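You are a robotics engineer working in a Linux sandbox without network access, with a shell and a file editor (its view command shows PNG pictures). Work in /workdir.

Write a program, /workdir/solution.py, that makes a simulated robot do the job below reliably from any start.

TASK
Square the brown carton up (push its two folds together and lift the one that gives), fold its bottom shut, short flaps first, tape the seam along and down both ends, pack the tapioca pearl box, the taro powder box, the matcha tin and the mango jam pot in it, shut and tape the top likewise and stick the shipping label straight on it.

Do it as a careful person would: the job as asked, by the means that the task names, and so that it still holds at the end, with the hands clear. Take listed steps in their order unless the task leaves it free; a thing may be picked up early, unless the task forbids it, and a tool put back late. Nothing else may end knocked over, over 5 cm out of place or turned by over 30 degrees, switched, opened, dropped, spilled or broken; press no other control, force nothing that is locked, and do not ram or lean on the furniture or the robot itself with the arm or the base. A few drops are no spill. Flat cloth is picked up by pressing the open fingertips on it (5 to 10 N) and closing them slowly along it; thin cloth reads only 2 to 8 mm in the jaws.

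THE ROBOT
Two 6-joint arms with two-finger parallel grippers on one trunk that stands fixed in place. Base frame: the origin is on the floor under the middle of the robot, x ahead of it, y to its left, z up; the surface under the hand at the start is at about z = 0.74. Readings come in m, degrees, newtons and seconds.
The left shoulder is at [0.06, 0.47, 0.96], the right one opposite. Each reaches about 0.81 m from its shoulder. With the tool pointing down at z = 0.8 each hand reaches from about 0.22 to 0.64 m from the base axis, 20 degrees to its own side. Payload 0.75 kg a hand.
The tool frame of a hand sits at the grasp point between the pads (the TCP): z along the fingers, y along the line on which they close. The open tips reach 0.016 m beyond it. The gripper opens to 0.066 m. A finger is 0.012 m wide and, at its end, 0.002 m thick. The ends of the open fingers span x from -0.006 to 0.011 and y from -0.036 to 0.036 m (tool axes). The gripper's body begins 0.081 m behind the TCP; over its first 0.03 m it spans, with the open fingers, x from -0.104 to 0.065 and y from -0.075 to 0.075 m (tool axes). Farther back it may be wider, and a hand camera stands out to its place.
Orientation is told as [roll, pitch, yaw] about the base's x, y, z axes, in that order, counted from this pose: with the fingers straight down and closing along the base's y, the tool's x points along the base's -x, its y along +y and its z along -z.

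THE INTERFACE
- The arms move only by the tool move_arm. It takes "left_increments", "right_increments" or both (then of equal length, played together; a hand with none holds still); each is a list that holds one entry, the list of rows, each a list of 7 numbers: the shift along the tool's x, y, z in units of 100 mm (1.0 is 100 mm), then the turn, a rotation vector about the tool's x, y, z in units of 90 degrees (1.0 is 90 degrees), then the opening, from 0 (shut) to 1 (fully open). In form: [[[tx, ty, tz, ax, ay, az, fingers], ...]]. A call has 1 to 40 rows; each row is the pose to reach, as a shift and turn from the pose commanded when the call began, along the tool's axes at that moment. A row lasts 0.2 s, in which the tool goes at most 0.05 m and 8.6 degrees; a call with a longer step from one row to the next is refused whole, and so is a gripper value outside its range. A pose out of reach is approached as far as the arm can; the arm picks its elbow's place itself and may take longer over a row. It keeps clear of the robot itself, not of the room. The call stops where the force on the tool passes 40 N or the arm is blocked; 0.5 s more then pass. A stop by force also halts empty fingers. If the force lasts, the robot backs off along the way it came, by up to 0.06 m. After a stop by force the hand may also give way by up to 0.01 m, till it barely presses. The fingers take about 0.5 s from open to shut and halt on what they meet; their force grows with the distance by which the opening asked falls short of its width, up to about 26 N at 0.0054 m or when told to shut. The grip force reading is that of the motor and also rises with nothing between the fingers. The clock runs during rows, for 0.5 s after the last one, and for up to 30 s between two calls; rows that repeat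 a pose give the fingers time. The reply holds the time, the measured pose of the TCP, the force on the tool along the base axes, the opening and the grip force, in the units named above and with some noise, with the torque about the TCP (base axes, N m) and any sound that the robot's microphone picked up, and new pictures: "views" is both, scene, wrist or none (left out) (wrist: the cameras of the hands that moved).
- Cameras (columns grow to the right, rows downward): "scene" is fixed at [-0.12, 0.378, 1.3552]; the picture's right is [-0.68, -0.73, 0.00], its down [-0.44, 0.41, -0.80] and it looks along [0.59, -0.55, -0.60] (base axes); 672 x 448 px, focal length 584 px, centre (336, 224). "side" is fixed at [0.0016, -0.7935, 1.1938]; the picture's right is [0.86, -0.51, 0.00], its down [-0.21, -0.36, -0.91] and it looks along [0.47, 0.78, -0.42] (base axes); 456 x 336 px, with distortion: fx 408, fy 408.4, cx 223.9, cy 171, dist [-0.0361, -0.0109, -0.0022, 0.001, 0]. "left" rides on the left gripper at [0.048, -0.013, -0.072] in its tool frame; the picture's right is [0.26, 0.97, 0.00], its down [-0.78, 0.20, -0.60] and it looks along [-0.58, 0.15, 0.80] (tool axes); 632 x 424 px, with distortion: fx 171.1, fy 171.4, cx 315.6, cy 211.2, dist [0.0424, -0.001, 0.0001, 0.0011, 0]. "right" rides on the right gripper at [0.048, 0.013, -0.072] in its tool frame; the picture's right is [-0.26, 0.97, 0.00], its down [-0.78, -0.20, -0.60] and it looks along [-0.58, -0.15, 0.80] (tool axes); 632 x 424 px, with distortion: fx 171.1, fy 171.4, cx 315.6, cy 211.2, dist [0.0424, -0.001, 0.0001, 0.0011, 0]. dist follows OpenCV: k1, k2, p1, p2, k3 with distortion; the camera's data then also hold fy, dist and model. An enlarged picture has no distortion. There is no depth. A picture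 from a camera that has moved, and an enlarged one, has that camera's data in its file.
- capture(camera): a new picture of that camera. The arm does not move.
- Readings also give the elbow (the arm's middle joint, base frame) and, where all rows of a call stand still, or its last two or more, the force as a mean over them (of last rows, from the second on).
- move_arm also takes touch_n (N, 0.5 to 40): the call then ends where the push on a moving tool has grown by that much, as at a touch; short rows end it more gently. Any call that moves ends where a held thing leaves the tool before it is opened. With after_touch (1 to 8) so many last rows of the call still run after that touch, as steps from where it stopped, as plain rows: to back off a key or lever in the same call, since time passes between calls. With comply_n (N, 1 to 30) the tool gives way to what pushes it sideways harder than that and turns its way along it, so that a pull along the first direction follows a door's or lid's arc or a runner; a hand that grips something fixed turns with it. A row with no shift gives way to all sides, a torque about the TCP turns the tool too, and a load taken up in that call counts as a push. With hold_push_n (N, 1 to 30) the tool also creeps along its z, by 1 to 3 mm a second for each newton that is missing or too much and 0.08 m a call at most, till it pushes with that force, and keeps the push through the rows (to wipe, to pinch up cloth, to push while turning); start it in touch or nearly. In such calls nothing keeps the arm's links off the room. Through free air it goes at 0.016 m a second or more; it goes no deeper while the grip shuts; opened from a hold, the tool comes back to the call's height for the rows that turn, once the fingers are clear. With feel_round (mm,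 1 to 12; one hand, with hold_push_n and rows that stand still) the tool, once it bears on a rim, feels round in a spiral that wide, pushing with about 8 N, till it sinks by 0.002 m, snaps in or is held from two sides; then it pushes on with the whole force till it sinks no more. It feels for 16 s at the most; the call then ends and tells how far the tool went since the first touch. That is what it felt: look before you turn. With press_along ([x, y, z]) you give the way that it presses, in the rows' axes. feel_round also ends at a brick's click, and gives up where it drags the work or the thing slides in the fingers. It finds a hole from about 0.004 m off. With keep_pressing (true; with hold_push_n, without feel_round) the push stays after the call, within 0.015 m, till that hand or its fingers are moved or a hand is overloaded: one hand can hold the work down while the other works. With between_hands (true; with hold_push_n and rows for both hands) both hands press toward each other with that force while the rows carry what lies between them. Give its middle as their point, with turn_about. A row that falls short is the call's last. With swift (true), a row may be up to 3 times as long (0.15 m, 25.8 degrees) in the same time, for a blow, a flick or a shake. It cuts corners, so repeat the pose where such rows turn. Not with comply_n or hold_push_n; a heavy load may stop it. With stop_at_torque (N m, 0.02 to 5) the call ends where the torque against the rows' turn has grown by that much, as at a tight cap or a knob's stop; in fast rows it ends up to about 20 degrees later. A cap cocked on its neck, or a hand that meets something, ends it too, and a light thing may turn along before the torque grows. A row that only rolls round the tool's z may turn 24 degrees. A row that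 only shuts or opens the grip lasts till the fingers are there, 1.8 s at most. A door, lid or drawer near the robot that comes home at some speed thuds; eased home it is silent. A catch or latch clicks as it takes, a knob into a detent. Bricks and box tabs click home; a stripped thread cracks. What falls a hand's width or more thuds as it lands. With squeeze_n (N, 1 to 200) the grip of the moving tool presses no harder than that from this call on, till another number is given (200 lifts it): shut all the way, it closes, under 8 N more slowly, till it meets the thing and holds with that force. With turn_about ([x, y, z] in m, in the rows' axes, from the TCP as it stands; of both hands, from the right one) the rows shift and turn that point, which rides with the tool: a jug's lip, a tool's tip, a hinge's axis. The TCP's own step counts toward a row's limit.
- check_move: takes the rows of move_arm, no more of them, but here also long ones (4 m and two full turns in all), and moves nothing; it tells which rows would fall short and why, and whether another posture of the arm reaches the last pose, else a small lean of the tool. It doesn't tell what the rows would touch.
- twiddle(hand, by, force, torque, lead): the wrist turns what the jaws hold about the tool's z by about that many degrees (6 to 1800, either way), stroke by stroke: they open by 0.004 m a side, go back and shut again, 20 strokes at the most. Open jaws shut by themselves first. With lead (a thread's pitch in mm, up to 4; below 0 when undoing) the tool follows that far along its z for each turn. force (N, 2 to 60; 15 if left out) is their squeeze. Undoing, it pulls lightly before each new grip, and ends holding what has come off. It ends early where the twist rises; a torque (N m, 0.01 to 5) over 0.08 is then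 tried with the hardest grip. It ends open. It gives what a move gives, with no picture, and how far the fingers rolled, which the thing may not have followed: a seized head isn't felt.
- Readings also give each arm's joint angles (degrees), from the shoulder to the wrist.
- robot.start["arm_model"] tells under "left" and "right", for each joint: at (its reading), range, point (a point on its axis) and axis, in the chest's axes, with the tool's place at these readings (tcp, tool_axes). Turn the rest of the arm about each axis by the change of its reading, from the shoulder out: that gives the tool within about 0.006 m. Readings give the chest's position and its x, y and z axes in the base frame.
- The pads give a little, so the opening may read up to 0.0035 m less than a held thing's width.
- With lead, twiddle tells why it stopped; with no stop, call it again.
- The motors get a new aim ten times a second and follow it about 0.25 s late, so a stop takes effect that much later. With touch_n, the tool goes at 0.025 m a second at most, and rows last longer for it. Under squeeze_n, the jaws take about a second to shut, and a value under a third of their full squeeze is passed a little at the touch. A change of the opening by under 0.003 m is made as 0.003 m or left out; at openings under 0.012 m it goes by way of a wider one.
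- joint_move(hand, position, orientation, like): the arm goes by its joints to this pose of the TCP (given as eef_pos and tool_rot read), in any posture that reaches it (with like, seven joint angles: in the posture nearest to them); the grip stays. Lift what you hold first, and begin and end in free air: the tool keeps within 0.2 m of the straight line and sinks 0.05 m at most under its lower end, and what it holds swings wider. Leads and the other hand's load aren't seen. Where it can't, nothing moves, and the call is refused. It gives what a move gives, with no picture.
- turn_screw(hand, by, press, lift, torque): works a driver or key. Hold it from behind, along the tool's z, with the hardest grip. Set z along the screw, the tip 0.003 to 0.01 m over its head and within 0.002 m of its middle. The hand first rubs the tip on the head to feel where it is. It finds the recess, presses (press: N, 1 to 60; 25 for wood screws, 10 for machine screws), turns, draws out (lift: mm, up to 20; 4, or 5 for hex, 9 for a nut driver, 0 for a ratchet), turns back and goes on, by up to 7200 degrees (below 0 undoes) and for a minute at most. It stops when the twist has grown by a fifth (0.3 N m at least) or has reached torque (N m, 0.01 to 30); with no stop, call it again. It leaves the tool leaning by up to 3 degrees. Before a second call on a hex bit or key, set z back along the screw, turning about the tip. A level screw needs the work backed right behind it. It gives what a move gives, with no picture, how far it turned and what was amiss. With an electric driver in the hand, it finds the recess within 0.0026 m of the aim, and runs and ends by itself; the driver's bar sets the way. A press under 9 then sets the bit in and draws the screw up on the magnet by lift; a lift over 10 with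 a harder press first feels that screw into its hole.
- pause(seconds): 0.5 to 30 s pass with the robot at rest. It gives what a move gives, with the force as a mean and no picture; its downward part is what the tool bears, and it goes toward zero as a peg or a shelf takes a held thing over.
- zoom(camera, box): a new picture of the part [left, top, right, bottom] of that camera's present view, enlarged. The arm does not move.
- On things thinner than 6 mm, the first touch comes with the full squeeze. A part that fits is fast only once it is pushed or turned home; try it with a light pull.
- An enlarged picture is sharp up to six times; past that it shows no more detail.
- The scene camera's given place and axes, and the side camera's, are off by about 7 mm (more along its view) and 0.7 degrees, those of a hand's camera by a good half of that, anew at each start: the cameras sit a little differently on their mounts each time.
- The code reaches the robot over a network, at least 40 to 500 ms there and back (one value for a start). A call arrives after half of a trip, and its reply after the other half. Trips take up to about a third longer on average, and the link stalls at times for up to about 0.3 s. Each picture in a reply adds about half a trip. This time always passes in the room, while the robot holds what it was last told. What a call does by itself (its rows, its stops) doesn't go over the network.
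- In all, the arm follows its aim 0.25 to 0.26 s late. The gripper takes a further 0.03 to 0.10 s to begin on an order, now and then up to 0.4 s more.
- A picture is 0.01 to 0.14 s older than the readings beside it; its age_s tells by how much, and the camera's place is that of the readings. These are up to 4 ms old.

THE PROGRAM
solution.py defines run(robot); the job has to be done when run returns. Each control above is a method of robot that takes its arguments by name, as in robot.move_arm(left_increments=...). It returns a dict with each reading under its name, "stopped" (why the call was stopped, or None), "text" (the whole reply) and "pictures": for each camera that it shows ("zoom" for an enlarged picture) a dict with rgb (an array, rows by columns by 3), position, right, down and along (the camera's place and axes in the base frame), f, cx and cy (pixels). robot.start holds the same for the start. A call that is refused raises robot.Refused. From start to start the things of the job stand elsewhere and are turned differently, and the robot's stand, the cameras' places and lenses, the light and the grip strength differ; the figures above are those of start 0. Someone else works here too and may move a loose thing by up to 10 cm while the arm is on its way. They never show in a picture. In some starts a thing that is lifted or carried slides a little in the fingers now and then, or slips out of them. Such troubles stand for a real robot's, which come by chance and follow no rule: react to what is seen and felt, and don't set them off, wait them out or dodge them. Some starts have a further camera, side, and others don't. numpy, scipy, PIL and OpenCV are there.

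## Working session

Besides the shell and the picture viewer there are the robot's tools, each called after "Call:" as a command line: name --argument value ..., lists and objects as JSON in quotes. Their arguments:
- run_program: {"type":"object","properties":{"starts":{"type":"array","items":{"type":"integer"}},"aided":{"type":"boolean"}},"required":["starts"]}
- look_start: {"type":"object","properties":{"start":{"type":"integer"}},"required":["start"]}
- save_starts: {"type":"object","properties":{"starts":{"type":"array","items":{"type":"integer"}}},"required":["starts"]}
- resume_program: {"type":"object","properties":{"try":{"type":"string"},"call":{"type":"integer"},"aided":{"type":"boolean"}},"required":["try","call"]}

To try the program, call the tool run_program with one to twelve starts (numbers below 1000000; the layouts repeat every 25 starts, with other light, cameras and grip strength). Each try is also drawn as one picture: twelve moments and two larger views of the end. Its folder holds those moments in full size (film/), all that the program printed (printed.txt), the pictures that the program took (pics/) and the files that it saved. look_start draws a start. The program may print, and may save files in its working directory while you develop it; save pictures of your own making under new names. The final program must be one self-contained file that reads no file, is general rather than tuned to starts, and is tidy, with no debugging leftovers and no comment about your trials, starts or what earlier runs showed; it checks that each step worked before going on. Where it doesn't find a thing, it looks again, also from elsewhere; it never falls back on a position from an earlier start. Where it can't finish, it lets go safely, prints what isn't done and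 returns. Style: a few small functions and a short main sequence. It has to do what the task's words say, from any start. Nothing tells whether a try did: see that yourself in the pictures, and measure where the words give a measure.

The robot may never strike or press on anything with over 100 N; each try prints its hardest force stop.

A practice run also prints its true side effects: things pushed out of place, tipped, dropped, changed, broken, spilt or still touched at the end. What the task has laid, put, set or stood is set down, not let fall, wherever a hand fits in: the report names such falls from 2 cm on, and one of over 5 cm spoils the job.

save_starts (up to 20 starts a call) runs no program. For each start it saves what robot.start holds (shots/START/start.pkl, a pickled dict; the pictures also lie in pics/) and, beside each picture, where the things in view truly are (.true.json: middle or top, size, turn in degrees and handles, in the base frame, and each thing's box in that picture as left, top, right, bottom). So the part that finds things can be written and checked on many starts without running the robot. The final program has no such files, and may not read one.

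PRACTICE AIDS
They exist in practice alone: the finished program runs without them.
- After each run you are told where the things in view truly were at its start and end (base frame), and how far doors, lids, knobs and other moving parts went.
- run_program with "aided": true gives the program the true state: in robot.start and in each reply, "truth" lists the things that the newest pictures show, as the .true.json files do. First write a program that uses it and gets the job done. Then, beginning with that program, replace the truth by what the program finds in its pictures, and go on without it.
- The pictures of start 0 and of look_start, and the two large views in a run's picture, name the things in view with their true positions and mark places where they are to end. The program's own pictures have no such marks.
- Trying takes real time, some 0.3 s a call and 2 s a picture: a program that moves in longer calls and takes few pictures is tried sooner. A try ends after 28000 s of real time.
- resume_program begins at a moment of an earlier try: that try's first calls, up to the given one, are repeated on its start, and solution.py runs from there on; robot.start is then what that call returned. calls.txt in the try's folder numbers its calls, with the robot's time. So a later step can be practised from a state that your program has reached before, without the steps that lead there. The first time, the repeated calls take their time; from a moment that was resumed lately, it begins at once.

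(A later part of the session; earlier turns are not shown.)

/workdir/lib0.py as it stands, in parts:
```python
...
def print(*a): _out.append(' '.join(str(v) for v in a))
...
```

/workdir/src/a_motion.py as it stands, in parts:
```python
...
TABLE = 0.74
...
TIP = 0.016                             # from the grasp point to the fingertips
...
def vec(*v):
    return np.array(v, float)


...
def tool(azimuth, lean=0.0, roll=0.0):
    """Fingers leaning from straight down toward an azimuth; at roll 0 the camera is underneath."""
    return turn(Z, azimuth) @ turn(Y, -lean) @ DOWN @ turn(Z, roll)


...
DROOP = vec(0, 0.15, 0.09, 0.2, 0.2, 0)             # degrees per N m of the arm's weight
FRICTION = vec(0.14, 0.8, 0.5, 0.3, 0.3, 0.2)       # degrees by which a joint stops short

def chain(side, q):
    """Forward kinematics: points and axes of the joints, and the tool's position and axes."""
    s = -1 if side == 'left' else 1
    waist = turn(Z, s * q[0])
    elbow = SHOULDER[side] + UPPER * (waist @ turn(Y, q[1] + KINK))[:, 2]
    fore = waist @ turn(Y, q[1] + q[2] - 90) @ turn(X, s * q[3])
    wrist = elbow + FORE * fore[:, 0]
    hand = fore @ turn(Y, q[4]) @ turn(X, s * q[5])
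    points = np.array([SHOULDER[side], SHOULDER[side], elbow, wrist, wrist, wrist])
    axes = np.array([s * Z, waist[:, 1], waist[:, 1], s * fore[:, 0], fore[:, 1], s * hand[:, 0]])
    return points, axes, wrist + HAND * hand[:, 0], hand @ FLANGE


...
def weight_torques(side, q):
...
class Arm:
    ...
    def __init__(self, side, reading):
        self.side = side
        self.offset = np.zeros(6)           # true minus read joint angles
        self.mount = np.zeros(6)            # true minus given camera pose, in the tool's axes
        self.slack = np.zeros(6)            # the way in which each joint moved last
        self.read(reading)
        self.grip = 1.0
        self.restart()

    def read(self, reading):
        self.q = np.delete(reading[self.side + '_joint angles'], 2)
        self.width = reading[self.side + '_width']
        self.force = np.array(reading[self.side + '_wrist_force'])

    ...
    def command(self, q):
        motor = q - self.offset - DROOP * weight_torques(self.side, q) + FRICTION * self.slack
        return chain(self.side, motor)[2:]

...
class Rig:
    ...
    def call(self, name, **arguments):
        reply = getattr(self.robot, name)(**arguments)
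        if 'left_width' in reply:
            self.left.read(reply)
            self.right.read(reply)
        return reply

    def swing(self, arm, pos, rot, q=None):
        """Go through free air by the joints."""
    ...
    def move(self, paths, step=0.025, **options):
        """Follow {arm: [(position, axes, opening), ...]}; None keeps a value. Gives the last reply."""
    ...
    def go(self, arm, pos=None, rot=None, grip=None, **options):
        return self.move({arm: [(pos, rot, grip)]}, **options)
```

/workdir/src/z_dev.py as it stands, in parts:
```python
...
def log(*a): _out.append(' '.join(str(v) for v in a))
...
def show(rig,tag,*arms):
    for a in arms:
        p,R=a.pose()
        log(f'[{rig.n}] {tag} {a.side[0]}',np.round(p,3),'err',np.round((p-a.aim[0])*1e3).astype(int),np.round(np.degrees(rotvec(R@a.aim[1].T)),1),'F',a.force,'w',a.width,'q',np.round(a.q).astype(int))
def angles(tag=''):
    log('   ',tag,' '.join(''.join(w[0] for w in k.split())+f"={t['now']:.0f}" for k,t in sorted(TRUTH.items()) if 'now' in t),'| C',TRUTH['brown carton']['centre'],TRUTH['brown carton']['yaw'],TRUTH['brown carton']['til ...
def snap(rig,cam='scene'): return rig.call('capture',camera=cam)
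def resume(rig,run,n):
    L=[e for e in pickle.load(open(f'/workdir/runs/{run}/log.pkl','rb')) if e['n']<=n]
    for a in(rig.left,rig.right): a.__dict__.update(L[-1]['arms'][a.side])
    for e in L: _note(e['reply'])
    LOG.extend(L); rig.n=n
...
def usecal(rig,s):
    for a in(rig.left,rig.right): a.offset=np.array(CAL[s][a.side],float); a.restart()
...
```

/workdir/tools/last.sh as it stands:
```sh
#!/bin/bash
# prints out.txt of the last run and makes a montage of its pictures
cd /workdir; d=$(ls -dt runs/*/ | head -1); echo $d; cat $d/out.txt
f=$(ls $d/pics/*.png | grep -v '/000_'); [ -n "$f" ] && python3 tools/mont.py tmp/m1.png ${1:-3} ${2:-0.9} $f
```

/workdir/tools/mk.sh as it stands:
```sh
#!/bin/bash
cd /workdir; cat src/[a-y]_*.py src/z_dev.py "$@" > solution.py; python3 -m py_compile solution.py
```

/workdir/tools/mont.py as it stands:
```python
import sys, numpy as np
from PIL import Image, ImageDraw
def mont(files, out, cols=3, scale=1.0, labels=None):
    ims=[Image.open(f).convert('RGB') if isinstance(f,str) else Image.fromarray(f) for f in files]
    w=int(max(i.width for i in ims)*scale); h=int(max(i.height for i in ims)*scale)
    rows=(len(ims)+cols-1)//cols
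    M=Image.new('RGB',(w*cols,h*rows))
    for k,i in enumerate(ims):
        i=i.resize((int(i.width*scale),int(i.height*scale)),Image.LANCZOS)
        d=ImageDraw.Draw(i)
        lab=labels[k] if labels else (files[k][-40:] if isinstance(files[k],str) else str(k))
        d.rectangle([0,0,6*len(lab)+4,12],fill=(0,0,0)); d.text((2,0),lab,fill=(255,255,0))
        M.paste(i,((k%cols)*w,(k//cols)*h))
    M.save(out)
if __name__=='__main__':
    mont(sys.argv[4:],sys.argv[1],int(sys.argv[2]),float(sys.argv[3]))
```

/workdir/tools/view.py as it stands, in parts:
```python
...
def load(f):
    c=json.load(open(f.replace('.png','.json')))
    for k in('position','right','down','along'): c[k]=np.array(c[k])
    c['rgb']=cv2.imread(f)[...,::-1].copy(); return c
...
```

View /workdir/tmp/m1.png

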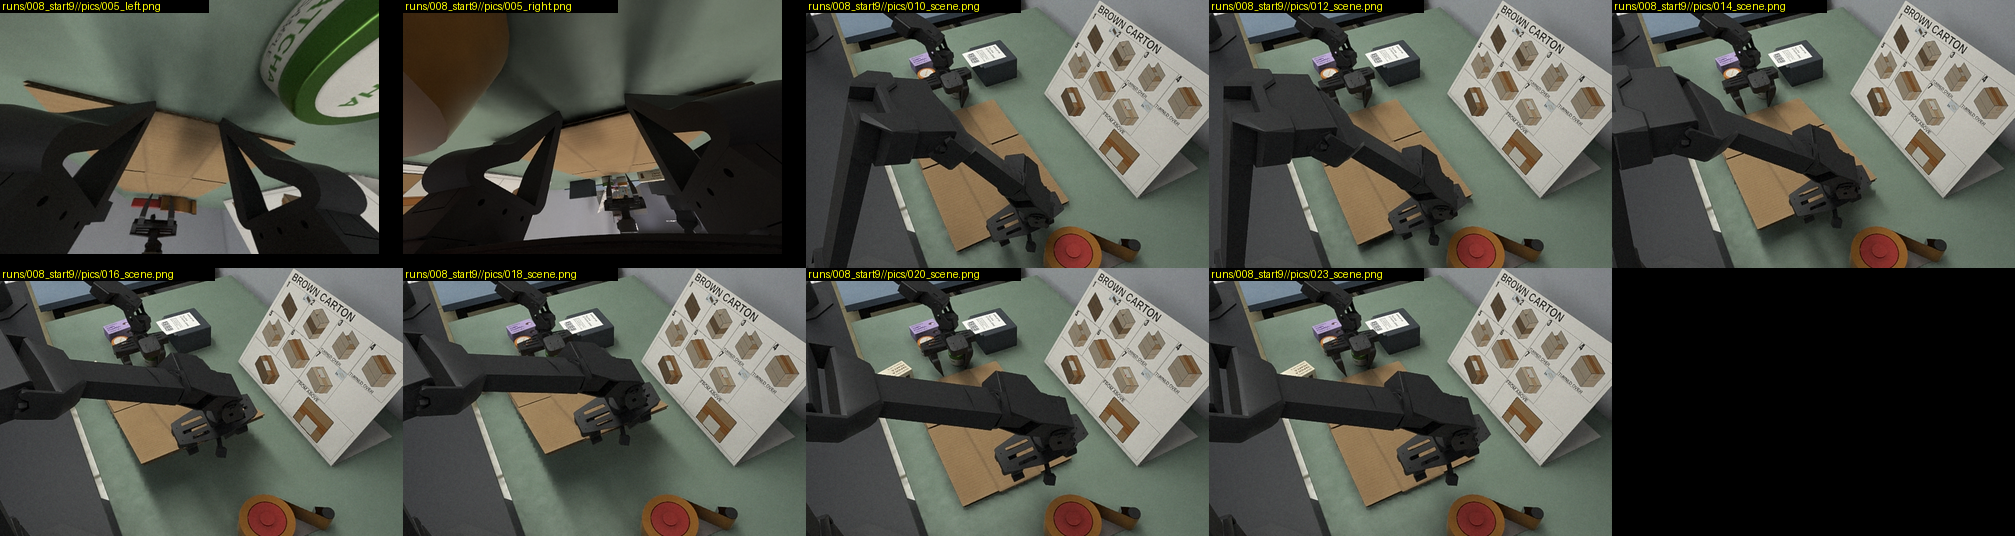

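```bash
cd /workdir; cat > tools/dev.py <<'EOF'
import sys,glob,pickle,json
src=''.join(open(f).read() for f in sorted(glob.glob('/workdir/src/[a-y]_*.py')))
exec(compile(src,'src','exec'))
np.set_printoptions(precision=3, suppress=True, linewidth=200)
def getlog(run): return pickle.load(open(f'/workdir/runs/{run}/log.pkl','rb'))
def loadpic(f):
    c=json.load(open(f.replace('.png','.json')))
    for k in('position','right','down','along'): c[k]=np.array(c[k])
    c['rgb']=cv2.imread(f)[...,::-1].copy(); return c
EOF
python3 - <<'EOF'
exec(open('tools/dev.py').read())
for e in getlog('008_start9'):
    if e['n'] in(5,6,7,11,13):
        for h in('left','right'):
            a=e['arms'][h]; P,Ax,p,R=chain(h,a['q']); F=np.array(e['reply'][h+'_wrist_force']); T=np.array(e['reply'][h+'_ft_torque'])
            tau=(np.cross(p-P,F)*Ax).sum(1)+Ax@T
            print(e['n'],h,'dq',a['q']+a['offset']-a['aim_q'],'tau',tau)
EOF
```

```text
5 left dq [-0.006 -0.337  0.179 -0.013 -0.    -0.062] tau [-0.046  0.192  1.312 -0.073  0.86   0.018]
5 right dq [-1.981  0.132  0.266 -0.43   0.331  0.402] tau [-2.595 -3.771 -0.316 -0.555  0.081  0.051]
6 left dq [-0.006 -0.237  0.079 -0.013 -0.    -0.062] tau [0.254 0.447 1.403 0.022 0.869 0.025]
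6 right dq [-2.648  0.119  0.195 -0.675  0.275  1.282] tau [-3.249 -3.229  0.928 -0.791  0.289  0.164]
7 left dq [-0.406 -0.237  0.079 -0.213  0.2   -0.162] tau [-0.372 -0.108  1.235 -0.149  0.915 -0.001]
7 right dq [-1.915  0.098  0.342 -0.808 -0.087 -0.55 ] tau [-2.478 -2.507 -0.052 -0.926  0.314 -0.128]
11 left dq [-0.906 -0.037 -0.021 -0.513  0.3   -0.362] tau [-1.898  0.434  1.365 -0.681  0.75  -0.09 ]
11 right dq [-1.625 -0.064 -0.051 -0.748 -0.188 -0.516] tau [-2.034  0.616  0.4   -0.895 -0.542 -0.051]
13 left dq [-2.506 -0.037  0.079 -1.013  1.3   -1.462] tau [-3.695 -2.02   2.147 -1.121  2.378 -0.205]
13 right dq [-6.23  -0.821 -0.049 -2.899  0.279 -3.747] tau [-7.04  -0.889  0.552 -3.63   0.15  -0.542]
```

```bash
cd /workdir; python3 - <<'EOF'
s=open('src/a_motion.py').read()
s=s.replace("""FRICTION = vec""","""STIFFNESS = vec(1.2, 5.5, 5.5, 1.2, 1.2, 0.15)       # N m per degree
FRICTION = vec""")
s=s.replace("""        self.read(reading)
        self.grip""","""        self.push = np.zeros(3)             # the force that the fingertips are to exert
        self.read(reading)
        self.grip""")
s=s.replace("""        motor = q - self.offset - DROOP * weight_torques(self.side, q) + FRICTION * self.slack
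""","""        points, axes, pos, rot = chain(self.side, q)
        torques = (np.cross(pos + TIP * rot[:, 2] - points, self.push) * axes).sum(1)
        motor = (q - self.offset - DROOP * weight_torques(self.side, q) + FRICTION * self.slack
                 + torques / STIFFNESS)
""")
open('src/a_motion.py','w').write(s)
EOF
cat > exp/e3.py <<'EOF'
def main(rig):
    usecal(rig,9); L,R=rig.left,rig.right
    c=vec(*TRUTH['brown carton']['centre']); c[2]=TABLE
    lf=c+.12*Y; hinge=c-.12*Y; rf=hinge-.172*Y
    RL=tool(-90,10); RR=tool(90,5)
    tip=lambda p,Rm:p-Rm[:,2]*TIP
    rig.swing(L,tip(lf+.025*Y+.1*Z,RL),RL); rig.swing(R,tip(rf-.025*Y+.1*Z,RR),RR)
    rig.move({L:[(tip(lf+.02*Y+.001*Z,RL),None,1)],R:[(tip(rf-.02*Y+.006*Z,RR),None,1)]},step=.012); show(rig,'down',L,R)
    rig.move({L:[(tip(lf+.007*Y+.001*Z,RL),None,1)],R:[(tip(rf-.006*Y+.006*Z,RR),None,1)]},step=.004,views='wrist'); show(rig,'in',L,R)
    rig.call('zoom',camera='right',box=[220,110,440,258])
    rig.call('zoom',camera='left',box=[190,110,410,258])
    snap(rig)
    for f in(5,10,15,20,25,30,35):
        L.push=-f*Y; R.push=f*Y
        rig.move({L:[(None,None,1)]*2,R:[(None,None,1)]*2}); show(rig,f'push{f}',L,R); angles()
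        if TRUTH['left wall']['now']>5: break
    snap(rig)
EOF
tools/mk.sh exp/e3.py
```

```text
(no output)
```

Call:
run_program --starts '[9]' --aided true

```text
start 9: the program ran to its end; ended at 22 s after 15 calls; force stops 0; side effects: parcel is still touched; parcel left is still touched; parcel back is still touched; picture: runs/009_start9/film.png
truly, at the start (base frame, m): brown carton middle [0.39, -0.105, 0.742], turned -90.0 degrees; tapioca pearl box middle [0.25, 0.088, 0.76], turned -162.0 degrees; brown carton inside top [0.345, -0.105, 0.828], turned -90.0 degrees; taro powder box middle [0.399, 0.269, 0.758], turned 6.0 degrees; matcha tin middle [0.445, 0.09, 0.76], turned -90.0 degrees; mango jam pot middle [0.379, 0.181, 0.76], turned -120.0 degrees; shipping label middle [0.555, 0.14, 0.815], turned -90.0 degrees; brown carton left bottom flap middle [0.3, -0.07, 0.749], turned to 0.0 degrees (shut 90.0, open 0.0); brown carton front bottom flap middle [0.296, -0.105, 0.742], turned to 0.0 degrees (shut 90.0, open 0.0); brown carton left wall middle [0.39, -0.07, 0.749], turned to 2.0 degrees (shut 90.0, open 0.0); label feeder middle [0.581, 0.14, 0.777], turned -90.0 degrees; brown carton back bottom flap middle [0.296, -0.275, 0.752], turned to 0.0 degrees (shut 90.0, open 0.0); brown carton left top flap middle [0.48, -0.07, 0.749], turned to 0.0 degrees (shut 90.0, open 0.0); brown carton back wall middle [0.39, -0.275, 0.752], turned to 178.0 degrees (shut 90.0, open 0.0); brown carton front top flap middle [0.484, -0.105, 0.742], turned to 0.0 degrees (shut 90.0, open 0.0); brown carton right bottom flap middle [0.3, -0.31, 0.745], turned to -0.0 degrees (shut 90.0, open 0.0)
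truly, at the end (base frame, m): brown carton middle [0.393, -0.108, 0.742], turned -90.0 degrees; tapioca pearl box middle [0.25, 0.088, 0.76], turned -162.0 degrees; brown carton inside top [0.348, -0.108, 0.829], turned -90.0 degrees; taro powder box middle [0.399, 0.269, 0.758], turned 6.0 degrees; matcha tin middle [0.445, 0.09, 0.76], turned -90.0 degrees; mango jam pot middle [0.379, 0.181, 0.76], turned -120.0 degrees; shipping label middle [0.555, 0.14, 0.815], turned -90.0 degrees; brown carton left wall middle [0.393, -0.073, 0.749], turned to 2.0 degrees (shut 90.0, open 0.0); brown carton right wall middle [0.391, -0.313, 0.745], turned to 2.0 degrees (shut 90.0, open 0.0); red tape gun middle [0.414, -0.516, 0.769], turned 10.0 degrees; brown carton left bottom flap middle [0.303, -0.072, 0.749], turned to -0.1 degrees (shut 90.0, open 0.0); brown carton back wall middle [0.392, -0.278, 0.751], turned to 178.0 degrees (shut 90.0, open 0.0); brown carton right bottom flap middle [0.301, -0.312, 0.745], turned to 0.3 degrees (shut 90.0, open 0.0); brown carton right top flap middle [0.481, -0.313, 0.745], turned to -0.0 degrees (shut 90.0, open 0.0); brown carton left top flap middle [0.483, -0.073, 0.749], turned to 0.0 degrees (shut 90.0, open 0.0); brown carton front bottom flap middle [0.299, -0.107, 0.742], turned to 0.4 degrees (shut 90.0, open 0.0)
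truly, parts that move: brown carton left bottom flap turns from 90 (shut) to 0 (open) degrees: 0 at the start, -0.1 to 0 on the way, -0.1 at the end; brown carton front bottom flap turns from 90 (shut) to 0 (open) degrees: 0 at the start, 0 to 0.4 on the way, 0.4 at the end; brown carton left wall turns from 90 (shut) to 0 (open) degrees: 2 at the start, 2 to 2 on the way, 2 at the end; brown carton back bottom flap turns from 90 (shut) to 0 (open) degrees: 0 at the start, 0 to 0 on the way, 0 at the end; brown carton left top flap turns from 90 (shut) to 0 (open) degrees: 0 at the start, 0 to 0 on the way, 0 at the end; brown carton back wall turns from 90 (shut) to 0 (open) degrees: 178 at the start, 178 to 178 on the way, 178 at the end; brown carton front top flap turns from 90 (shut) to 0 (open) degrees: 0 at the start, 0 to 0 on the way, 0 at the end; brown carton right bottom flap turns from 90 (shut) to 0 (open) degrees: -0 at the start, -0 to 0.3 on the way, 0.3 at the end
```

```bash
cd /workdir; tools/last.sh 3 0.9
```

```text
runs/009_start9/
[3] down l [0.387 0.04  0.756] err [-3  3 -1] [ 0.3  0.4 -0.2] F [-2.4  1.9  1.6] w 0.066 q [ 49  47  76  12  50 -48]
[3] down r [ 0.388 -0.418  0.761] err [-2  0 -1] [ 0.   0.4 -0.2] F [0.7 0.6 2.4] w 0.066 q [  6  22 125   8  33 -91]
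[4] in l [0.39  0.024 0.759] err [0 0 2] [-0.3 -0.1  0. ] F [-4.   4.1  0.9] w 0.066 q [ 50  49  71  11  51 -46]
[4] in r [ 0.388 -0.405  0.76 ] err [-2 -1 -2] [ 0.   0.4 -0.1] F [-3.4 -0.1  1.9] w 0.066 q [  9  23 124   8  32 -89]
[8] push5 l [0.386 0.02  0.759] err [-4 -5  2] [-0.3  0.  -0. ] F [-3.8  9.1  0.9] w 0.066 q [ 51  49  71  11  52 -46]
[8] push5 r [ 0.389 -0.4    0.76 ] err [-1  4 -2] [ 0.1  0.3 -0.3] F [-2.2 -4.1 -0.1] w 0.066 q [ 10  23 124   8  32 -88]
     bbf=0 btf=0 bw=178 fbf=0 ftf=0 lbf=0 ltf=0 lw=2 rbf=-0 rtf=-0 rw=2 | C [0.39, -0.106, 0.743] -90.0 0
[9] push10 l [0.387 0.019 0.759] err [-3 -5  2] [-0.4 -0.2 -0. ] F [-2.7 13.6  0.7] w 0.066 q [ 51  49  71  11  51 -46]
[9] push10 r [ 0.388 -0.4    0.76 ] err [-2  4 -2] [ 0.1  0.4 -0.4] F [-1.  -9.7  0.8] w 0.066 q [ 10  23 124   8  32 -88]
     bbf=0 btf=0 bw=178 fbf=0 ftf=0 lbf=0 ltf=0 lw=2 rbf=-0 rtf=-0 rw=2 | C [0.391, -0.107, 0.743] -90.0 0
[10] push15 l [0.387 0.019 0.758] err [-3 -6  2] [-0.6 -0.4 -0.1] F [-3.2 19.   2.4] w 0.066 q [ 51  50  71  11  51 -46]
[10] push15 r [ 0.389 -0.401  0.76 ] err [-1  4 -2] [ 0.1  0.2 -0.4] F [  0.8 -15.9   1.9] w 0.066 q [  9  23 124   8  32 -88]
     bbf=0 btf=0 bw=178 fbf=0 ftf=0 lbf=0 ltf=0 lw=2 rbf=0 rtf=-0 rw=2 | C [0.392, -0.107, 0.743] -90.0 1
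[11] push20 l [0.388 0.019 0.758] err [-2 -6  2] [-0.7 -0.5 -0.1] F [-3.1 23.4  1.5] w 0.066 q [ 51  50  71  11  51 -46]
[11] push20 r [ 0.389 -0.401  0.76 ] err [-1  3 -2] [ 0.1  0.2 -0.4] F [ -1.1 -20.6   1.4] w 0.066 q [  9  23 124   8  32 -88]
     bbf=0 btf=0 bw=178 fbf=0 ftf=0 lbf=-0 ltf=0 lw=2 rbf=0 rtf=-0 rw=2 | C [0.392, -0.107, 0.743] -90.0 1
[12] push25 l [0.388 0.019 0.757] err [-2 -6  1] [-0.6 -0.5 -0.1] F [-4.5 32.1  1.7] w 0.066 q [ 51  50  71  11  51 -46]
[12] push25 r [ 0.389 -0.401  0.76 ] err [-1  3 -2] [ 0.1  0.3 -0.5] F [ -1.7 -26.7   1.7] w 0.066 q [  9  23 124   8  32 -88]
     bbf=0 btf=0 bw=178 fbf=0 ftf=0 lbf=-0 ltf=0 lw=2 rbf=0 rtf=-0 rw=2 | C [0.392, -0.107, 0.742] -90.0 0
[13] STOP stopped in row 2 (right hand): the arm was blocked (hand on something outside); the commanded pose is now the measured one
[13] push30 l [0.389 0.019 0.757] err [0 0 0] [0. 0. 0.] F [ 0.4 -1.  -0.3] w 0.066 q [ 51  50  71  11  51 -46]
[13] push30 r [ 0.389 -0.402  0.76 ] err [0 0 0] [0. 0. 0.] F [-1.   0.3 -0.1] w 0.066 q [  9  23 124   8  32 -88]
     bbf=0 btf=0 bw=178 fbf=0 ftf=0 lbf=-0 ltf=0 lw=2 rbf=0 rtf=-0 rw=2 | C [0.393, -0.108, 0.742] -90.0 0
[14] push35 l [0.389 0.019 0.757] err [0 0 0] [-0.1 -0.2 -0.1] F [2.1 2.6 2.1] w 0.066 q [ 51  50  71  11  51 -46]
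[14] push35 r [ 0.389 -0.402  0.76 ] err [0 0 0] [-0.1  0.  -0.1] F [-2.4 -5.2  2.3] w 0.066 q [  9  23 124   8  32 -88]
     bbf=0 btf=0 bw=178 fbf=0 ftf=0 lbf=-0 ltf=0 lw=2 rbf=0 rtf=-0 rw=2 | C [0.393, -0.108, 0.742] -90.0 0
```

View /workdir/tmp/m1.png

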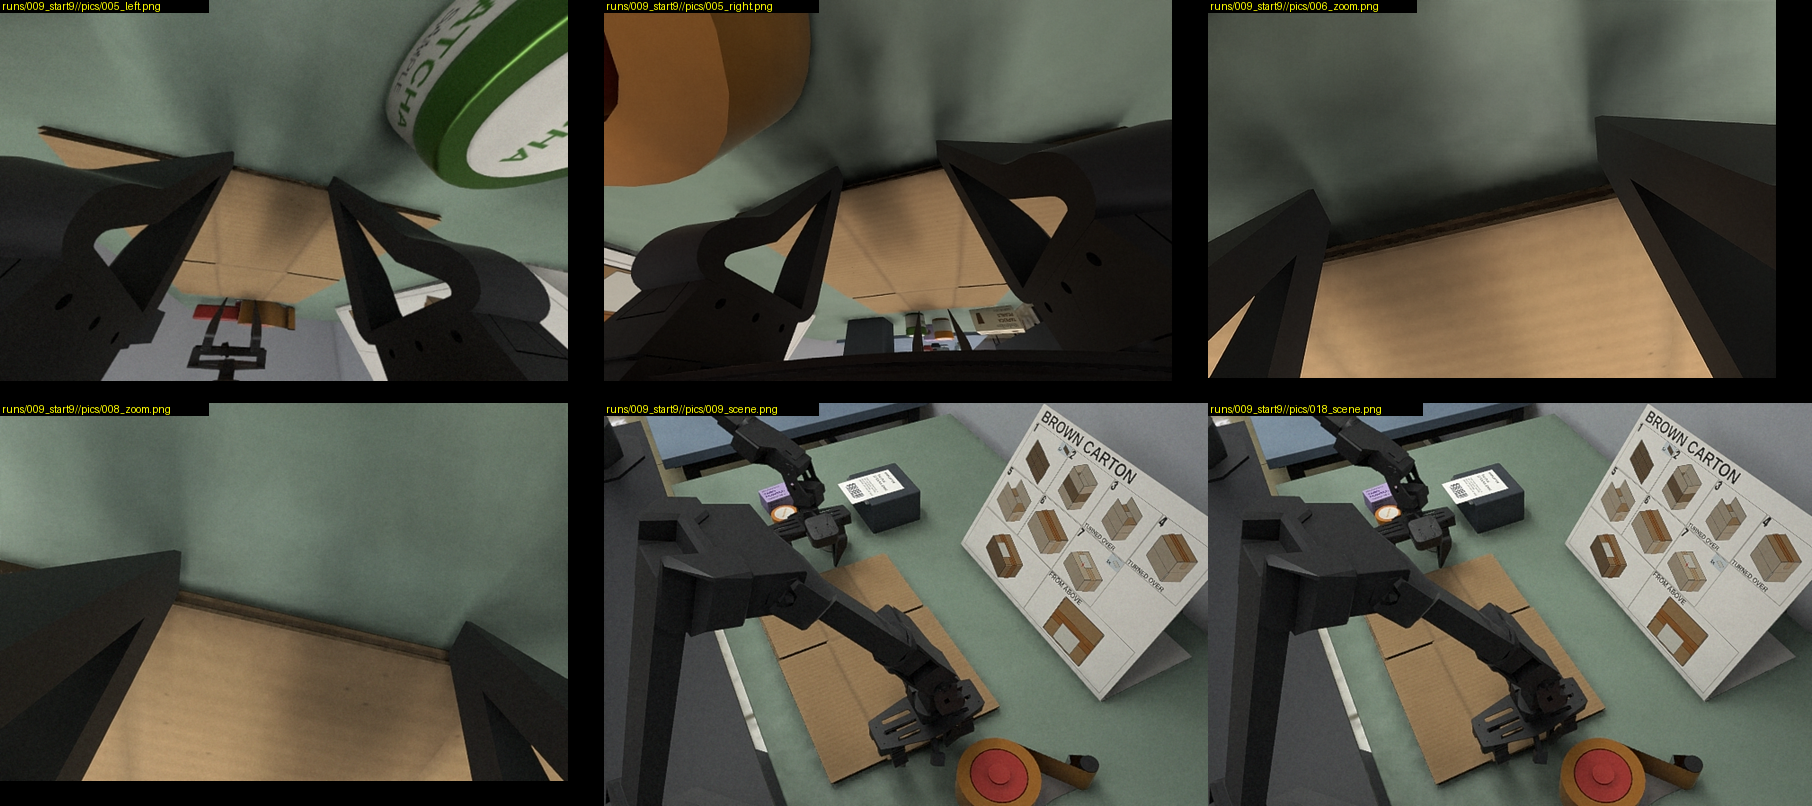

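```bash
cd /workdir; cat > src/b_camera.py <<'EOF'


# ---------------------------------------------------------------- cameras

def project(cam, points):
    d = np.asarray(points) - cam['position']
    depth = np.maximum(d @ cam['along'], 1e-3)
    x, y = d @ cam['right'] / depth, d @ cam['down'] / depth
    if 'dist' in cam:
        k1, k2, p1, p2, _ = cam['dist']
        r2 = np.minimum(x * x + y * y, 8)
        scale = 1 + k1 * r2 + k2 * r2 * r2
        x, y = (x * scale + 2 * p1 * x * y + p2 * (r2 + 2 * x * x),
                y * scale + p1 * (r2 + 2 * y * y) + 2 * p2 * x * y)
    return np.stack([cam['f'] * x + cam['cx'], cam.get('fy', cam['f']) * y + cam['cy']], -1)
EOF
cat >> src/z_dev.py <<'EOF'
def zoomat(rig,cam,P,half,pic=None):
    pic=pic or snap(rig,cam)['pictures'][cam]
    H,W=pic['rgb'].shape[:2]; u,v=project(pic,P); hv=half*H/W
    l=np.clip(u-half,0,W-2*half); t=np.clip(v-hv,0,H-2*hv)
    rig.call('zoom',camera=cam,box=[int(x) for x in(l,t,l+2*half,t+2*hv)]); return pic
EOF
cat > exp/e4.py <<'EOF'
def main(rig):
    usecal(rig,9); L,R=rig.left,rig.right
    c=vec(*TRUTH['brown carton']['centre']); c[2]=TABLE
    lf=c+.12*Y; hinge=c-.12*Y; rf=hinge-.172*Y
    RR=tool(20,10,90)
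    rig.swing(R,rf+vec(-.16,0,.1),tool(0,10)); rig.go(R,rf+vec(-.16,0,.03))
    p=zoomat(rig,'right',rf+vec(-.06,0,.01),53)
    rig.go(R,rf+vec(-.10,-.04,.1),tool(70,10)); rig.go(R,rf+vec(-.10,-.04,.025))
    p=zoomat(rig,'right',rf+vec(-.06,0,.01),53)
    rig.go(R,rf+vec(-.05,-.03,.1),tool(90,15)); rig.go(R,rf+vec(-.05,-.03,.025))
    p=zoomat(rig,'right',rf+vec(-.05,0,.01),53)
    rig.go(R,rf+vec(-.05,-.03,.15))
    rig.swing(L,lf+vec(-.05,.02,.1),tool(-80,15)); rig.go(L,lf+vec(-.05,.02,.025))
    p=zoomat(rig,'left',lf+vec(-.05,0,.005),53)
EOF
tools/mk.sh exp/e4.py
```

```text
(no output)
```

Call:
run_program --starts '[9]' --aided true

```text
start 9: the program ran to its end; ended at 23 s after 17 calls; force stops 0; side effects: none; picture: runs/010_start9/film.png
truly, at the start (base frame, m): brown carton middle [0.39, -0.105, 0.742], turned -90.0 degrees; tapioca pearl box middle [0.25, 0.088, 0.76], turned -162.0 degrees; brown carton inside top [0.345, -0.105, 0.828], turned -90.0 degrees; taro powder box middle [0.399, 0.269, 0.758], turned 6.0 degrees; matcha tin middle [0.445, 0.09, 0.76], turned -90.0 degrees; mango jam pot middle [0.379, 0.181, 0.76], turned -120.0 degrees; shipping label middle [0.555, 0.14, 0.815], turned -90.0 degrees; brown carton left bottom flap middle [0.3, -0.07, 0.749], turned to 0.0 degrees (shut 90.0, open 0.0); brown carton front bottom flap middle [0.296, -0.105, 0.742], turned to 0.0 degrees (shut 90.0, open 0.0); brown carton left wall middle [0.39, -0.07, 0.749], turned to 2.0 degrees (shut 90.0, open 0.0); label feeder middle [0.581, 0.14, 0.777], turned -90.0 degrees; brown carton back bottom flap middle [0.296, -0.275, 0.752], turned to 0.0 degrees (shut 90.0, open 0.0); brown carton left top flap middle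 [0.48, -0.07, 0.749], turned to 0.0 degrees (shut 90.0, open 0.0); brown carton back wall middle [0.39, -0.275, 0.752], turned to 178.0 degrees (shut 90.0, open 0.0); brown carton front top flap middle [0.484, -0.105, 0.742], turned to 0.0 degrees (shut 90.0, open 0.0); brown carton right bottom flap middle [0.3, -0.31, 0.745], turned to -0.0 degrees (shut 90.0, open 0.0)
truly, at the end (base frame, m): brown carton middle [0.39, -0.105, 0.742], turned -90.0 degrees; tapioca pearl box middle [0.25, 0.088, 0.76], turned -162.0 degrees; brown carton inside top [0.345, -0.105, 0.828], turned -90.0 degrees; taro powder box middle [0.399, 0.269, 0.758], turned 6.0 degrees; matcha tin middle [0.445, 0.09, 0.76], turned -90.0 degrees; mango jam pot middle [0.379, 0.181, 0.76], turned -120.0 degrees; shipping label middle [0.555, 0.14, 0.815], turned -90.0 degrees; brown carton left bottom flap middle [0.3, -0.07, 0.749], turned to 0.0 degrees (shut 90.0, open 0.0); brown carton left wall middle [0.39, -0.07, 0.749], turned to 2.0 degrees (shut 90.0, open 0.0); brown carton front bottom flap middle [0.296, -0.105, 0.742], turned to 0.0 degrees (shut 90.0, open 0.0); brown carton left top flap middle [0.48, -0.07, 0.749], turned to 0.0 degrees (shut 90.0, open 0.0); red tape gun middle [0.414, -0.516, 0.769], turned 10.0 degrees; brown carton right bottom flap middle [0.3, -0.31, 0.745], turned to -0.0 degrees (shut 90.0, open 0.0); brown carton front top flap middle [0.484, -0.105, 0.742], turned to 0.0 degrees (shut 90.0, open 0.0); brown carton right wall middle [0.39, -0.31, 0.745], turned to 2.0 degrees (shut 90.0, open 0.0); brown carton back bottom flap middle [0.296, -0.275, 0.752], turned to 0.0 degrees (shut 90.0, open 0.0)
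truly, parts that move: brown carton left bottom flap turns from 90 (shut) to 0 (open) degrees: 0 at the start, 0 to 0 on the way, 0 at the end; brown carton front bottom flap turns from 90 (shut) to 0 (open) degrees: 0 at the start, 0 to 0 on the way, 0 at the end; brown carton left wall turns from 90 (shut) to 0 (open) degrees: 2 at the start, 2 to 2 on the way, 2 at the end; brown carton back bottom flap turns from 90 (shut) to 0 (open) degrees: 0 at the start, 0 to 0 on the way, 0 at the end; brown carton left top flap turns from 90 (shut) to 0 (open) degrees: 0 at the start, 0 to 0 on the way, 0 at the end; brown carton back wall turns from 90 (shut) to 0 (open) degrees: 178 at the start, 178 to 178 on the way, 178 at the end; brown carton front top flap turns from 90 (shut) to 0 (open) degrees: 0 at the start, 0 to 0 on the way, 0 at the end; brown carton right bottom flap turns from 90 (shut) to 0 (open) degrees: -0 at the start, -0 to -0 on the way, -0 at the end
```

```bash
cd /workdir; d=$(ls -dt runs/*/ | head -1); cat $d/out.txt; python3 - <<EOF
import sys,glob,cv2,numpy as np; sys.path.insert(0,'tools')
from mont import mont
ims=[(255*(cv2.imread(f)[...,::-1]/255.)**.5).astype(np.uint8) for f in sorted(glob.glob('$d/pics/*zoom.png'))]
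mont(ims,'tmp/m1.png',2)
EOF
```

```text
[2] TEXT right hand out of reach, approached as far as the arm can: row 3 (row 3: the arm would meet the robot's body; short by 0.009 m and 0.0 degrees)
```

View /workdir/tmp/m1.png

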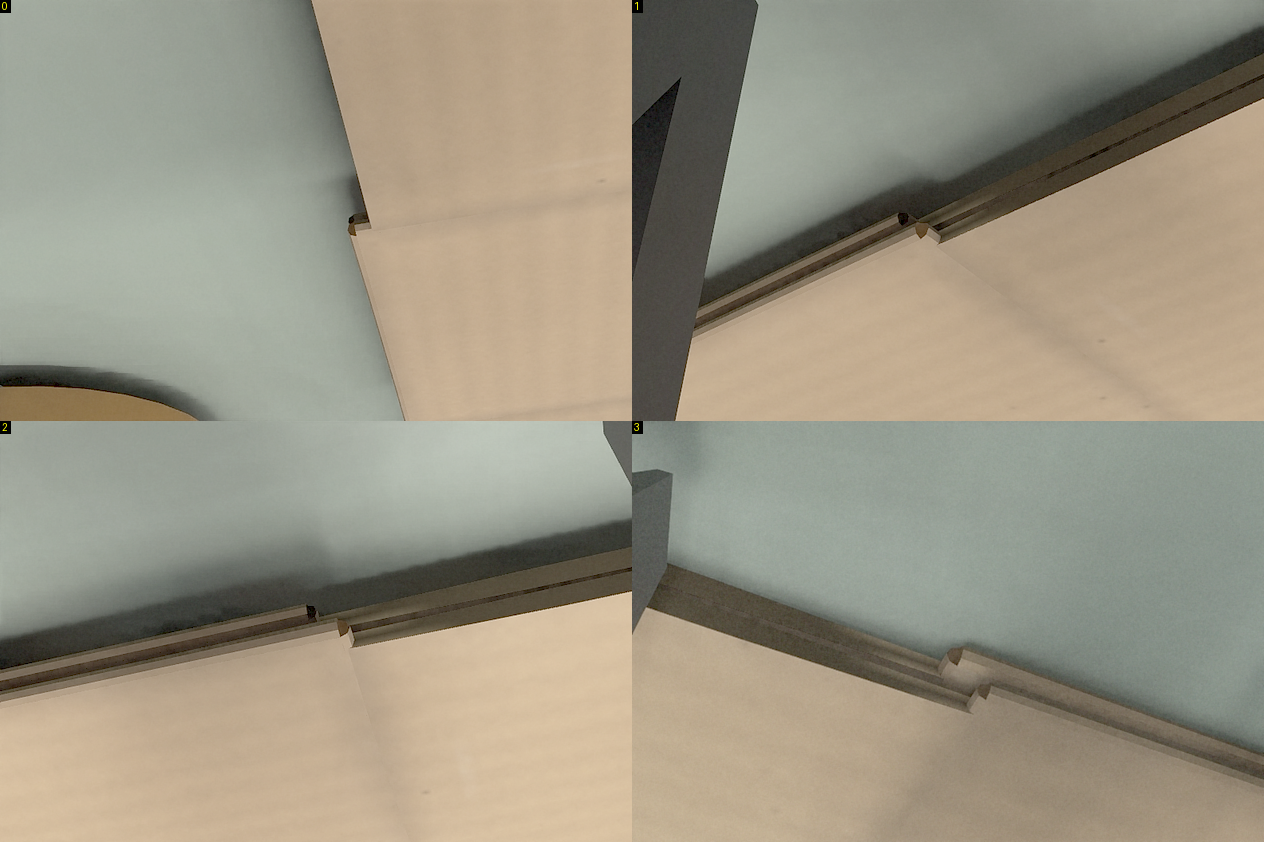

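```bash
cd /workdir; cat > exp/e3.py <<'EOF'
def main(rig):
    usecal(rig,9); L,R=rig.left,rig.right
    c=vec(*TRUTH['brown carton']['centre']); c[2]=TABLE
    lf=c+.12*Y; hinge=c-.12*Y; rf=hinge-.172*Y
    RL=tool(-90,14); RR=tool(90,5)
    tip=lambda p,Rm:p-Rm[:,2]*TIP
    rig.swing(L,tip(lf+.025*Y+.1*Z,RL),RL); rig.swing(R,tip(rf-.025*Y+.1*Z,RR),RR)
    rig.move({L:[(tip(lf+.02*Y+.001*Z,RL),None,1)],R:[(tip(rf-.02*Y+.003*Z,RR),None,1)]},step=.012); show(rig,'down',L,R)
    rig.move({L:[(tip(lf+.005*Y+.001*Z,RL),None,1)],R:[(tip(rf-.004*Y+.003*Z,RR),None,1)]},step=.004); show(rig,'in',L,R)
    snap(rig)
    for f in(7,14,21):
        L.push=-f*Y; R.push=f*Y
        rig.move({L:[(None,None,1)]*2,R:[(None,None,1)]*2})
    p0=L.aim[0]
    for h in(.01,.02,.04,.06,.09,.12,.15):
        rig.go(L,p0+h*Z-Y*(.41-np.sqrt(.41**2-h*h)),step=.005); show(rig,f'lift{h}',L,R); angles()
        if TRUTH['left wall']['now']>5: break
    snap(rig)
EOF
tools/mk.sh exp/e3.py
```

```text
(no output)
```

Call:
run_program --starts '[9]' --aided true

```text
start 9: the program ran to its end; ended at 29 s after 16 calls; force stops 0; side effects: parcel back is still touched; picture: runs/011_start9/film.png
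truly, at the start (base frame, m): brown carton middle [0.39, -0.105, 0.742], turned -90.0 degrees; tapioca pearl box middle [0.25, 0.088, 0.76], turned -162.0 degrees; brown carton inside top [0.345, -0.105, 0.828], turned -90.0 degrees; taro powder box middle [0.399, 0.269, 0.758], turned 6.0 degrees; matcha tin middle [0.445, 0.09, 0.76], turned -90.0 degrees; mango jam pot middle [0.379, 0.181, 0.76], turned -120.0 degrees; shipping label middle [0.555, 0.14, 0.815], turned -90.0 degrees; brown carton left bottom flap middle [0.3, -0.07, 0.749], turned to 0.0 degrees (shut 90.0, open 0.0); brown carton front bottom flap middle [0.296, -0.105, 0.742], turned to 0.0 degrees (shut 90.0, open 0.0); brown carton left wall middle [0.39, -0.07, 0.749], turned to 2.0 degrees (shut 90.0, open 0.0); label feeder middle [0.581, 0.14, 0.777], turned -90.0 degrees; brown carton back bottom flap middle [0.296, -0.275, 0.752], turned to 0.0 degrees (shut 90.0, open 0.0); brown carton left top flap middle [0.48, -0.07, 0.749], turned to 0.0 degrees (shut 90.0, open 0.0); brown carton back wall middle [0.39, -0.275, 0.752], turned to 178.0 degrees (shut 90.0, open 0.0); brown carton front top flap middle [0.484, -0.105, 0.742], turned to 0.0 degrees (shut 90.0, open 0.0); brown carton right bottom flap middle [0.3, -0.31, 0.745], turned to -0.0 degrees (shut 90.0, open 0.0)
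truly, at the end (base frame, m): brown carton middle [0.375, -0.07, 0.742], turned -88.0 degrees; tapioca pearl box middle [0.25, 0.088, 0.76], turned -162.0 degrees; brown carton inside top [0.331, -0.071, 0.828], turned -88.0 degrees; taro powder box middle [0.399, 0.269, 0.758], turned 6.0 degrees; matcha tin middle [0.445, 0.09, 0.76], turned -90.0 degrees; mango jam pot middle [0.379, 0.181, 0.76], turned -120.0 degrees; shipping label middle [0.555, 0.14, 0.815], turned -90.0 degrees; brown carton right wall middle [0.382, -0.275, 0.745], turned to 2.0 degrees (shut 90.0, open 0.0); brown carton back wall middle [0.381, -0.24, 0.752], turned to 178.0 degrees (shut 90.0, open 0.0); brown carton right bottom flap middle [0.292, -0.278, 0.745], turned to -0.0 degrees (shut 90.0, open 0.0); brown carton right top flap middle [0.472, -0.272, 0.745], turned to -0.0 degrees (shut 90.0, open 0.0); red tape gun middle [0.414, -0.516, 0.769], turned 10.0 degrees; brown carton back bottom flap middle [0.287, -0.243, 0.752], turned to 0.0 degrees (shut 90.0, open 0.0); brown carton back top flap middle [0.475, -0.236, 0.752], turned to 0.0 degrees (shut 90.0, open 0.0); brown carton left wall middle [0.374, -0.035, 0.749], turned to 2.0 degrees (shut 90.0, open 0.0); brown carton left bottom flap middle [0.284, -0.038, 0.749], turned to 0.0 degrees (shut 90.0, open 0.0)
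truly, parts that move: brown carton left bottom flap turns from 90 (shut) to 0 (open) degrees: 0 at the start, 0 to 0 on the way, 0 at the end; brown carton front bottom flap turns from 90 (shut) to 0 (open) degrees: 0 at the start, 0 to 0.3 on the way, 0.3 at the end; brown carton left wall turns from 90 (shut) to 0 (open) degrees: 2 at the start, 2 to 2 on the way, 2 at the end; brown carton back bottom flap turns from 90 (shut) to 0 (open) degrees: 0 at the start, 0 to 0 on the way, 0 at the end; brown carton left top flap turns from 90 (shut) to 0 (open) degrees: 0 at the start, 0 to 0 on the way, 0 at the end; brown carton back wall turns from 90 (shut) to 0 (open) degrees: 178 at the start, 178 to 178 on the way, 178 at the end; brown carton front top flap turns from 90 (shut) to 0 (open) degrees: 0 at the start, 0 to 0 on the way, 0 at the end; brown carton right bottom flap turns from 90 (shut) to 0 (open) degrees: -0 at the start, -0 to -0 on the way, -0 at the end
```

```bash
cd /workdir; tools/last.sh 3 0.9
```

```text
runs/011_start9/
[3] down l [0.388 0.042 0.756] err [-2  3 -1] [ 0.3  0.4 -0.1] F [-3.1  2.8  2. ] w 0.066 q [ 48  46  79  16  45 -52]
[3] down r [ 0.388 -0.418  0.758] err [-2  0 -1] [ 0.1  0.4 -0. ] F [0.7 0.6 2.5] w 0.066 q [  6  23 125   8  32 -92]
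[4] in l [0.39  0.024 0.758] err [0 1 1] [-0.  -0.1 -0.1] F [-4.   3.9  0.9] w 0.066 q [ 49  48  75  15  47 -50]
[4] in r [ 0.389 -0.403  0.757] err [-1 -1 -2] [ 0.1  0.2 -0.5] F [-2.5 -0.5  1. ] w 0.066 q [  9  23 124   8  32 -88]
[9] lift0.01 l [ 0.351 -0.025  0.782] err [-39 -49  16] [-4.  -1.5 -4.4] F [ 2.1 -2.7 -2.4] w 0.066 q [ 55  47  73  16  46 -50]
[9] lift0.01 r [ 0.382 -0.366  0.758] err [-8 36 -1] [ 1.  -0.   3.6] F [-1.9  0.3  0.5] w 0.066 q [ 15  23 124  10  32 -88]
     bbf=0 btf=0 bw=178 fbf=0 ftf=0 lbf=0 ltf=0 lw=2 rbf=-0 rtf=-0 rw=2 | C [0.376, -0.07, 0.742] -88.0 0
[10] lift0.02 l [ 0.352 -0.026  0.792] err [-38 -49  16] [-4.3 -1.9 -4.3] F [ 3.4 -3.6 -2.3] w 0.066 q [ 55  46  73  16  46 -49]
[10] lift0.02 r [ 0.382 -0.366  0.757] err [-8 36 -2] [1.  0.1 3.6] F [-1.6 -0.9  1.9] w 0.066 q [ 15  24 124  10  32 -88]
     bbf=0 btf=0 bw=178 fbf=0 ftf=0 lbf=0 ltf=0 lw=2 rbf=-0 rtf=-0 rw=2 | C [0.375, -0.07, 0.742] -88.0 0
[11] lift0.04 l [ 0.349 -0.025  0.809] err [-41 -47  12] [-3.9 -1.3 -4.6] F [-0.2 -1.  -3.3] w 0.066 q [ 55  44  72  16  49 -49]
[11] lift0.04 r [ 0.383 -0.366  0.758] err [-7 36 -1] [ 1.  -0.   3.6] F [-2.  -0.8  0.9] w 0.066 q [ 15  24 124  10  32 -88]
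     bbf=0 btf=0 bw=178 fbf=0 ftf=0 lbf=0 ltf=0 lw=2 rbf=-0 rtf=-0 rw=2 | C [0.375, -0.07, 0.742] -88.0 0
[12] lift0.06 l [ 0.349 -0.027  0.829] err [-41 -46  12] [-4.  -1.2 -4.5] F [ 1.1 -1.  -2.6] w 0.066 q [ 56  42  71  16  52 -48]
[12] lift0.06 r [ 0.383 -0.366  0.758] err [-7 36 -1] [ 1.  -0.   3.6] F [-1.   0.   0.9] w 0.066 q [ 15  24 124  10  32 -88]
     bbf=0 btf=0 bw=178 fbf=0 ftf=0 lbf=0 ltf=0 lw=2 rbf=-0 rtf=-0 rw=2 | C [0.375, -0.07, 0.742] -88.0 0
[13] lift0.09 l [ 0.347 -0.032  0.859] err [-43 -46  13] [-3.9 -1.1 -4.6] F [ 1.8 -3.7 -2. ] w 0.066 q [ 56  41  68  15  57 -46]
[13] lift0.09 r [ 0.383 -0.366  0.758] err [-7 36 -1] [ 1.  -0.   3.6] F [-1.8 -0.1 -0.2] w 0.066 q [ 15  24 124  10  32 -88]
     bbf=0 btf=0 bw=178 fbf=0 ftf=0 lbf=0 ltf=0 lw=2 rbf=-0 rtf=-0 rw=2 | C [0.375, -0.07, 0.742] -88.0 0
[14] lift0.12 l [ 0.344 -0.038  0.888] err [-46 -44  11] [-3.9 -1.  -4.7] F [-0.1 -1.4 -3.4] w 0.066 q [ 57  40  64  14  61 -44]
[14] lift0.12 r [ 0.383 -0.366  0.758] err [-7 37 -1] [ 1.1 -0.   3.5] F [-1.   0.2  0.8] w 0.066 q [ 15  24 124  10  32 -88]
     bbf=0 btf=0 bw=178 fbf=0 ftf=0 lbf=0 ltf=0 lw=2 rbf=-0 rtf=-0 rw=2 | C [0.375, -0.07, 0.742] -88.0 0
[15] lift0.15 l [ 0.343 -0.05   0.924] err [-47 -45  17] [-4.8 -1.1 -5.1] F [-3.2  5.7 -0.9] w 0.066 q [ 57  40  58  14  67 -43]
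[15] lift0.15 r [ 0.384 -0.366  0.758] err [-6 37 -1] [ 1.1 -0.1  3.5] F [-0.3 -0.5  0.9] w 0.066 q [ 15  24 124  10  32 -88]
     bbf=0 btf=0 bw=178 fbf=0 ftf=0 lbf=0 ltf=0 lw=2 rbf=-0 rtf=-0 rw=2 | C [0.375, -0.07, 0.742] -88.0 0
```

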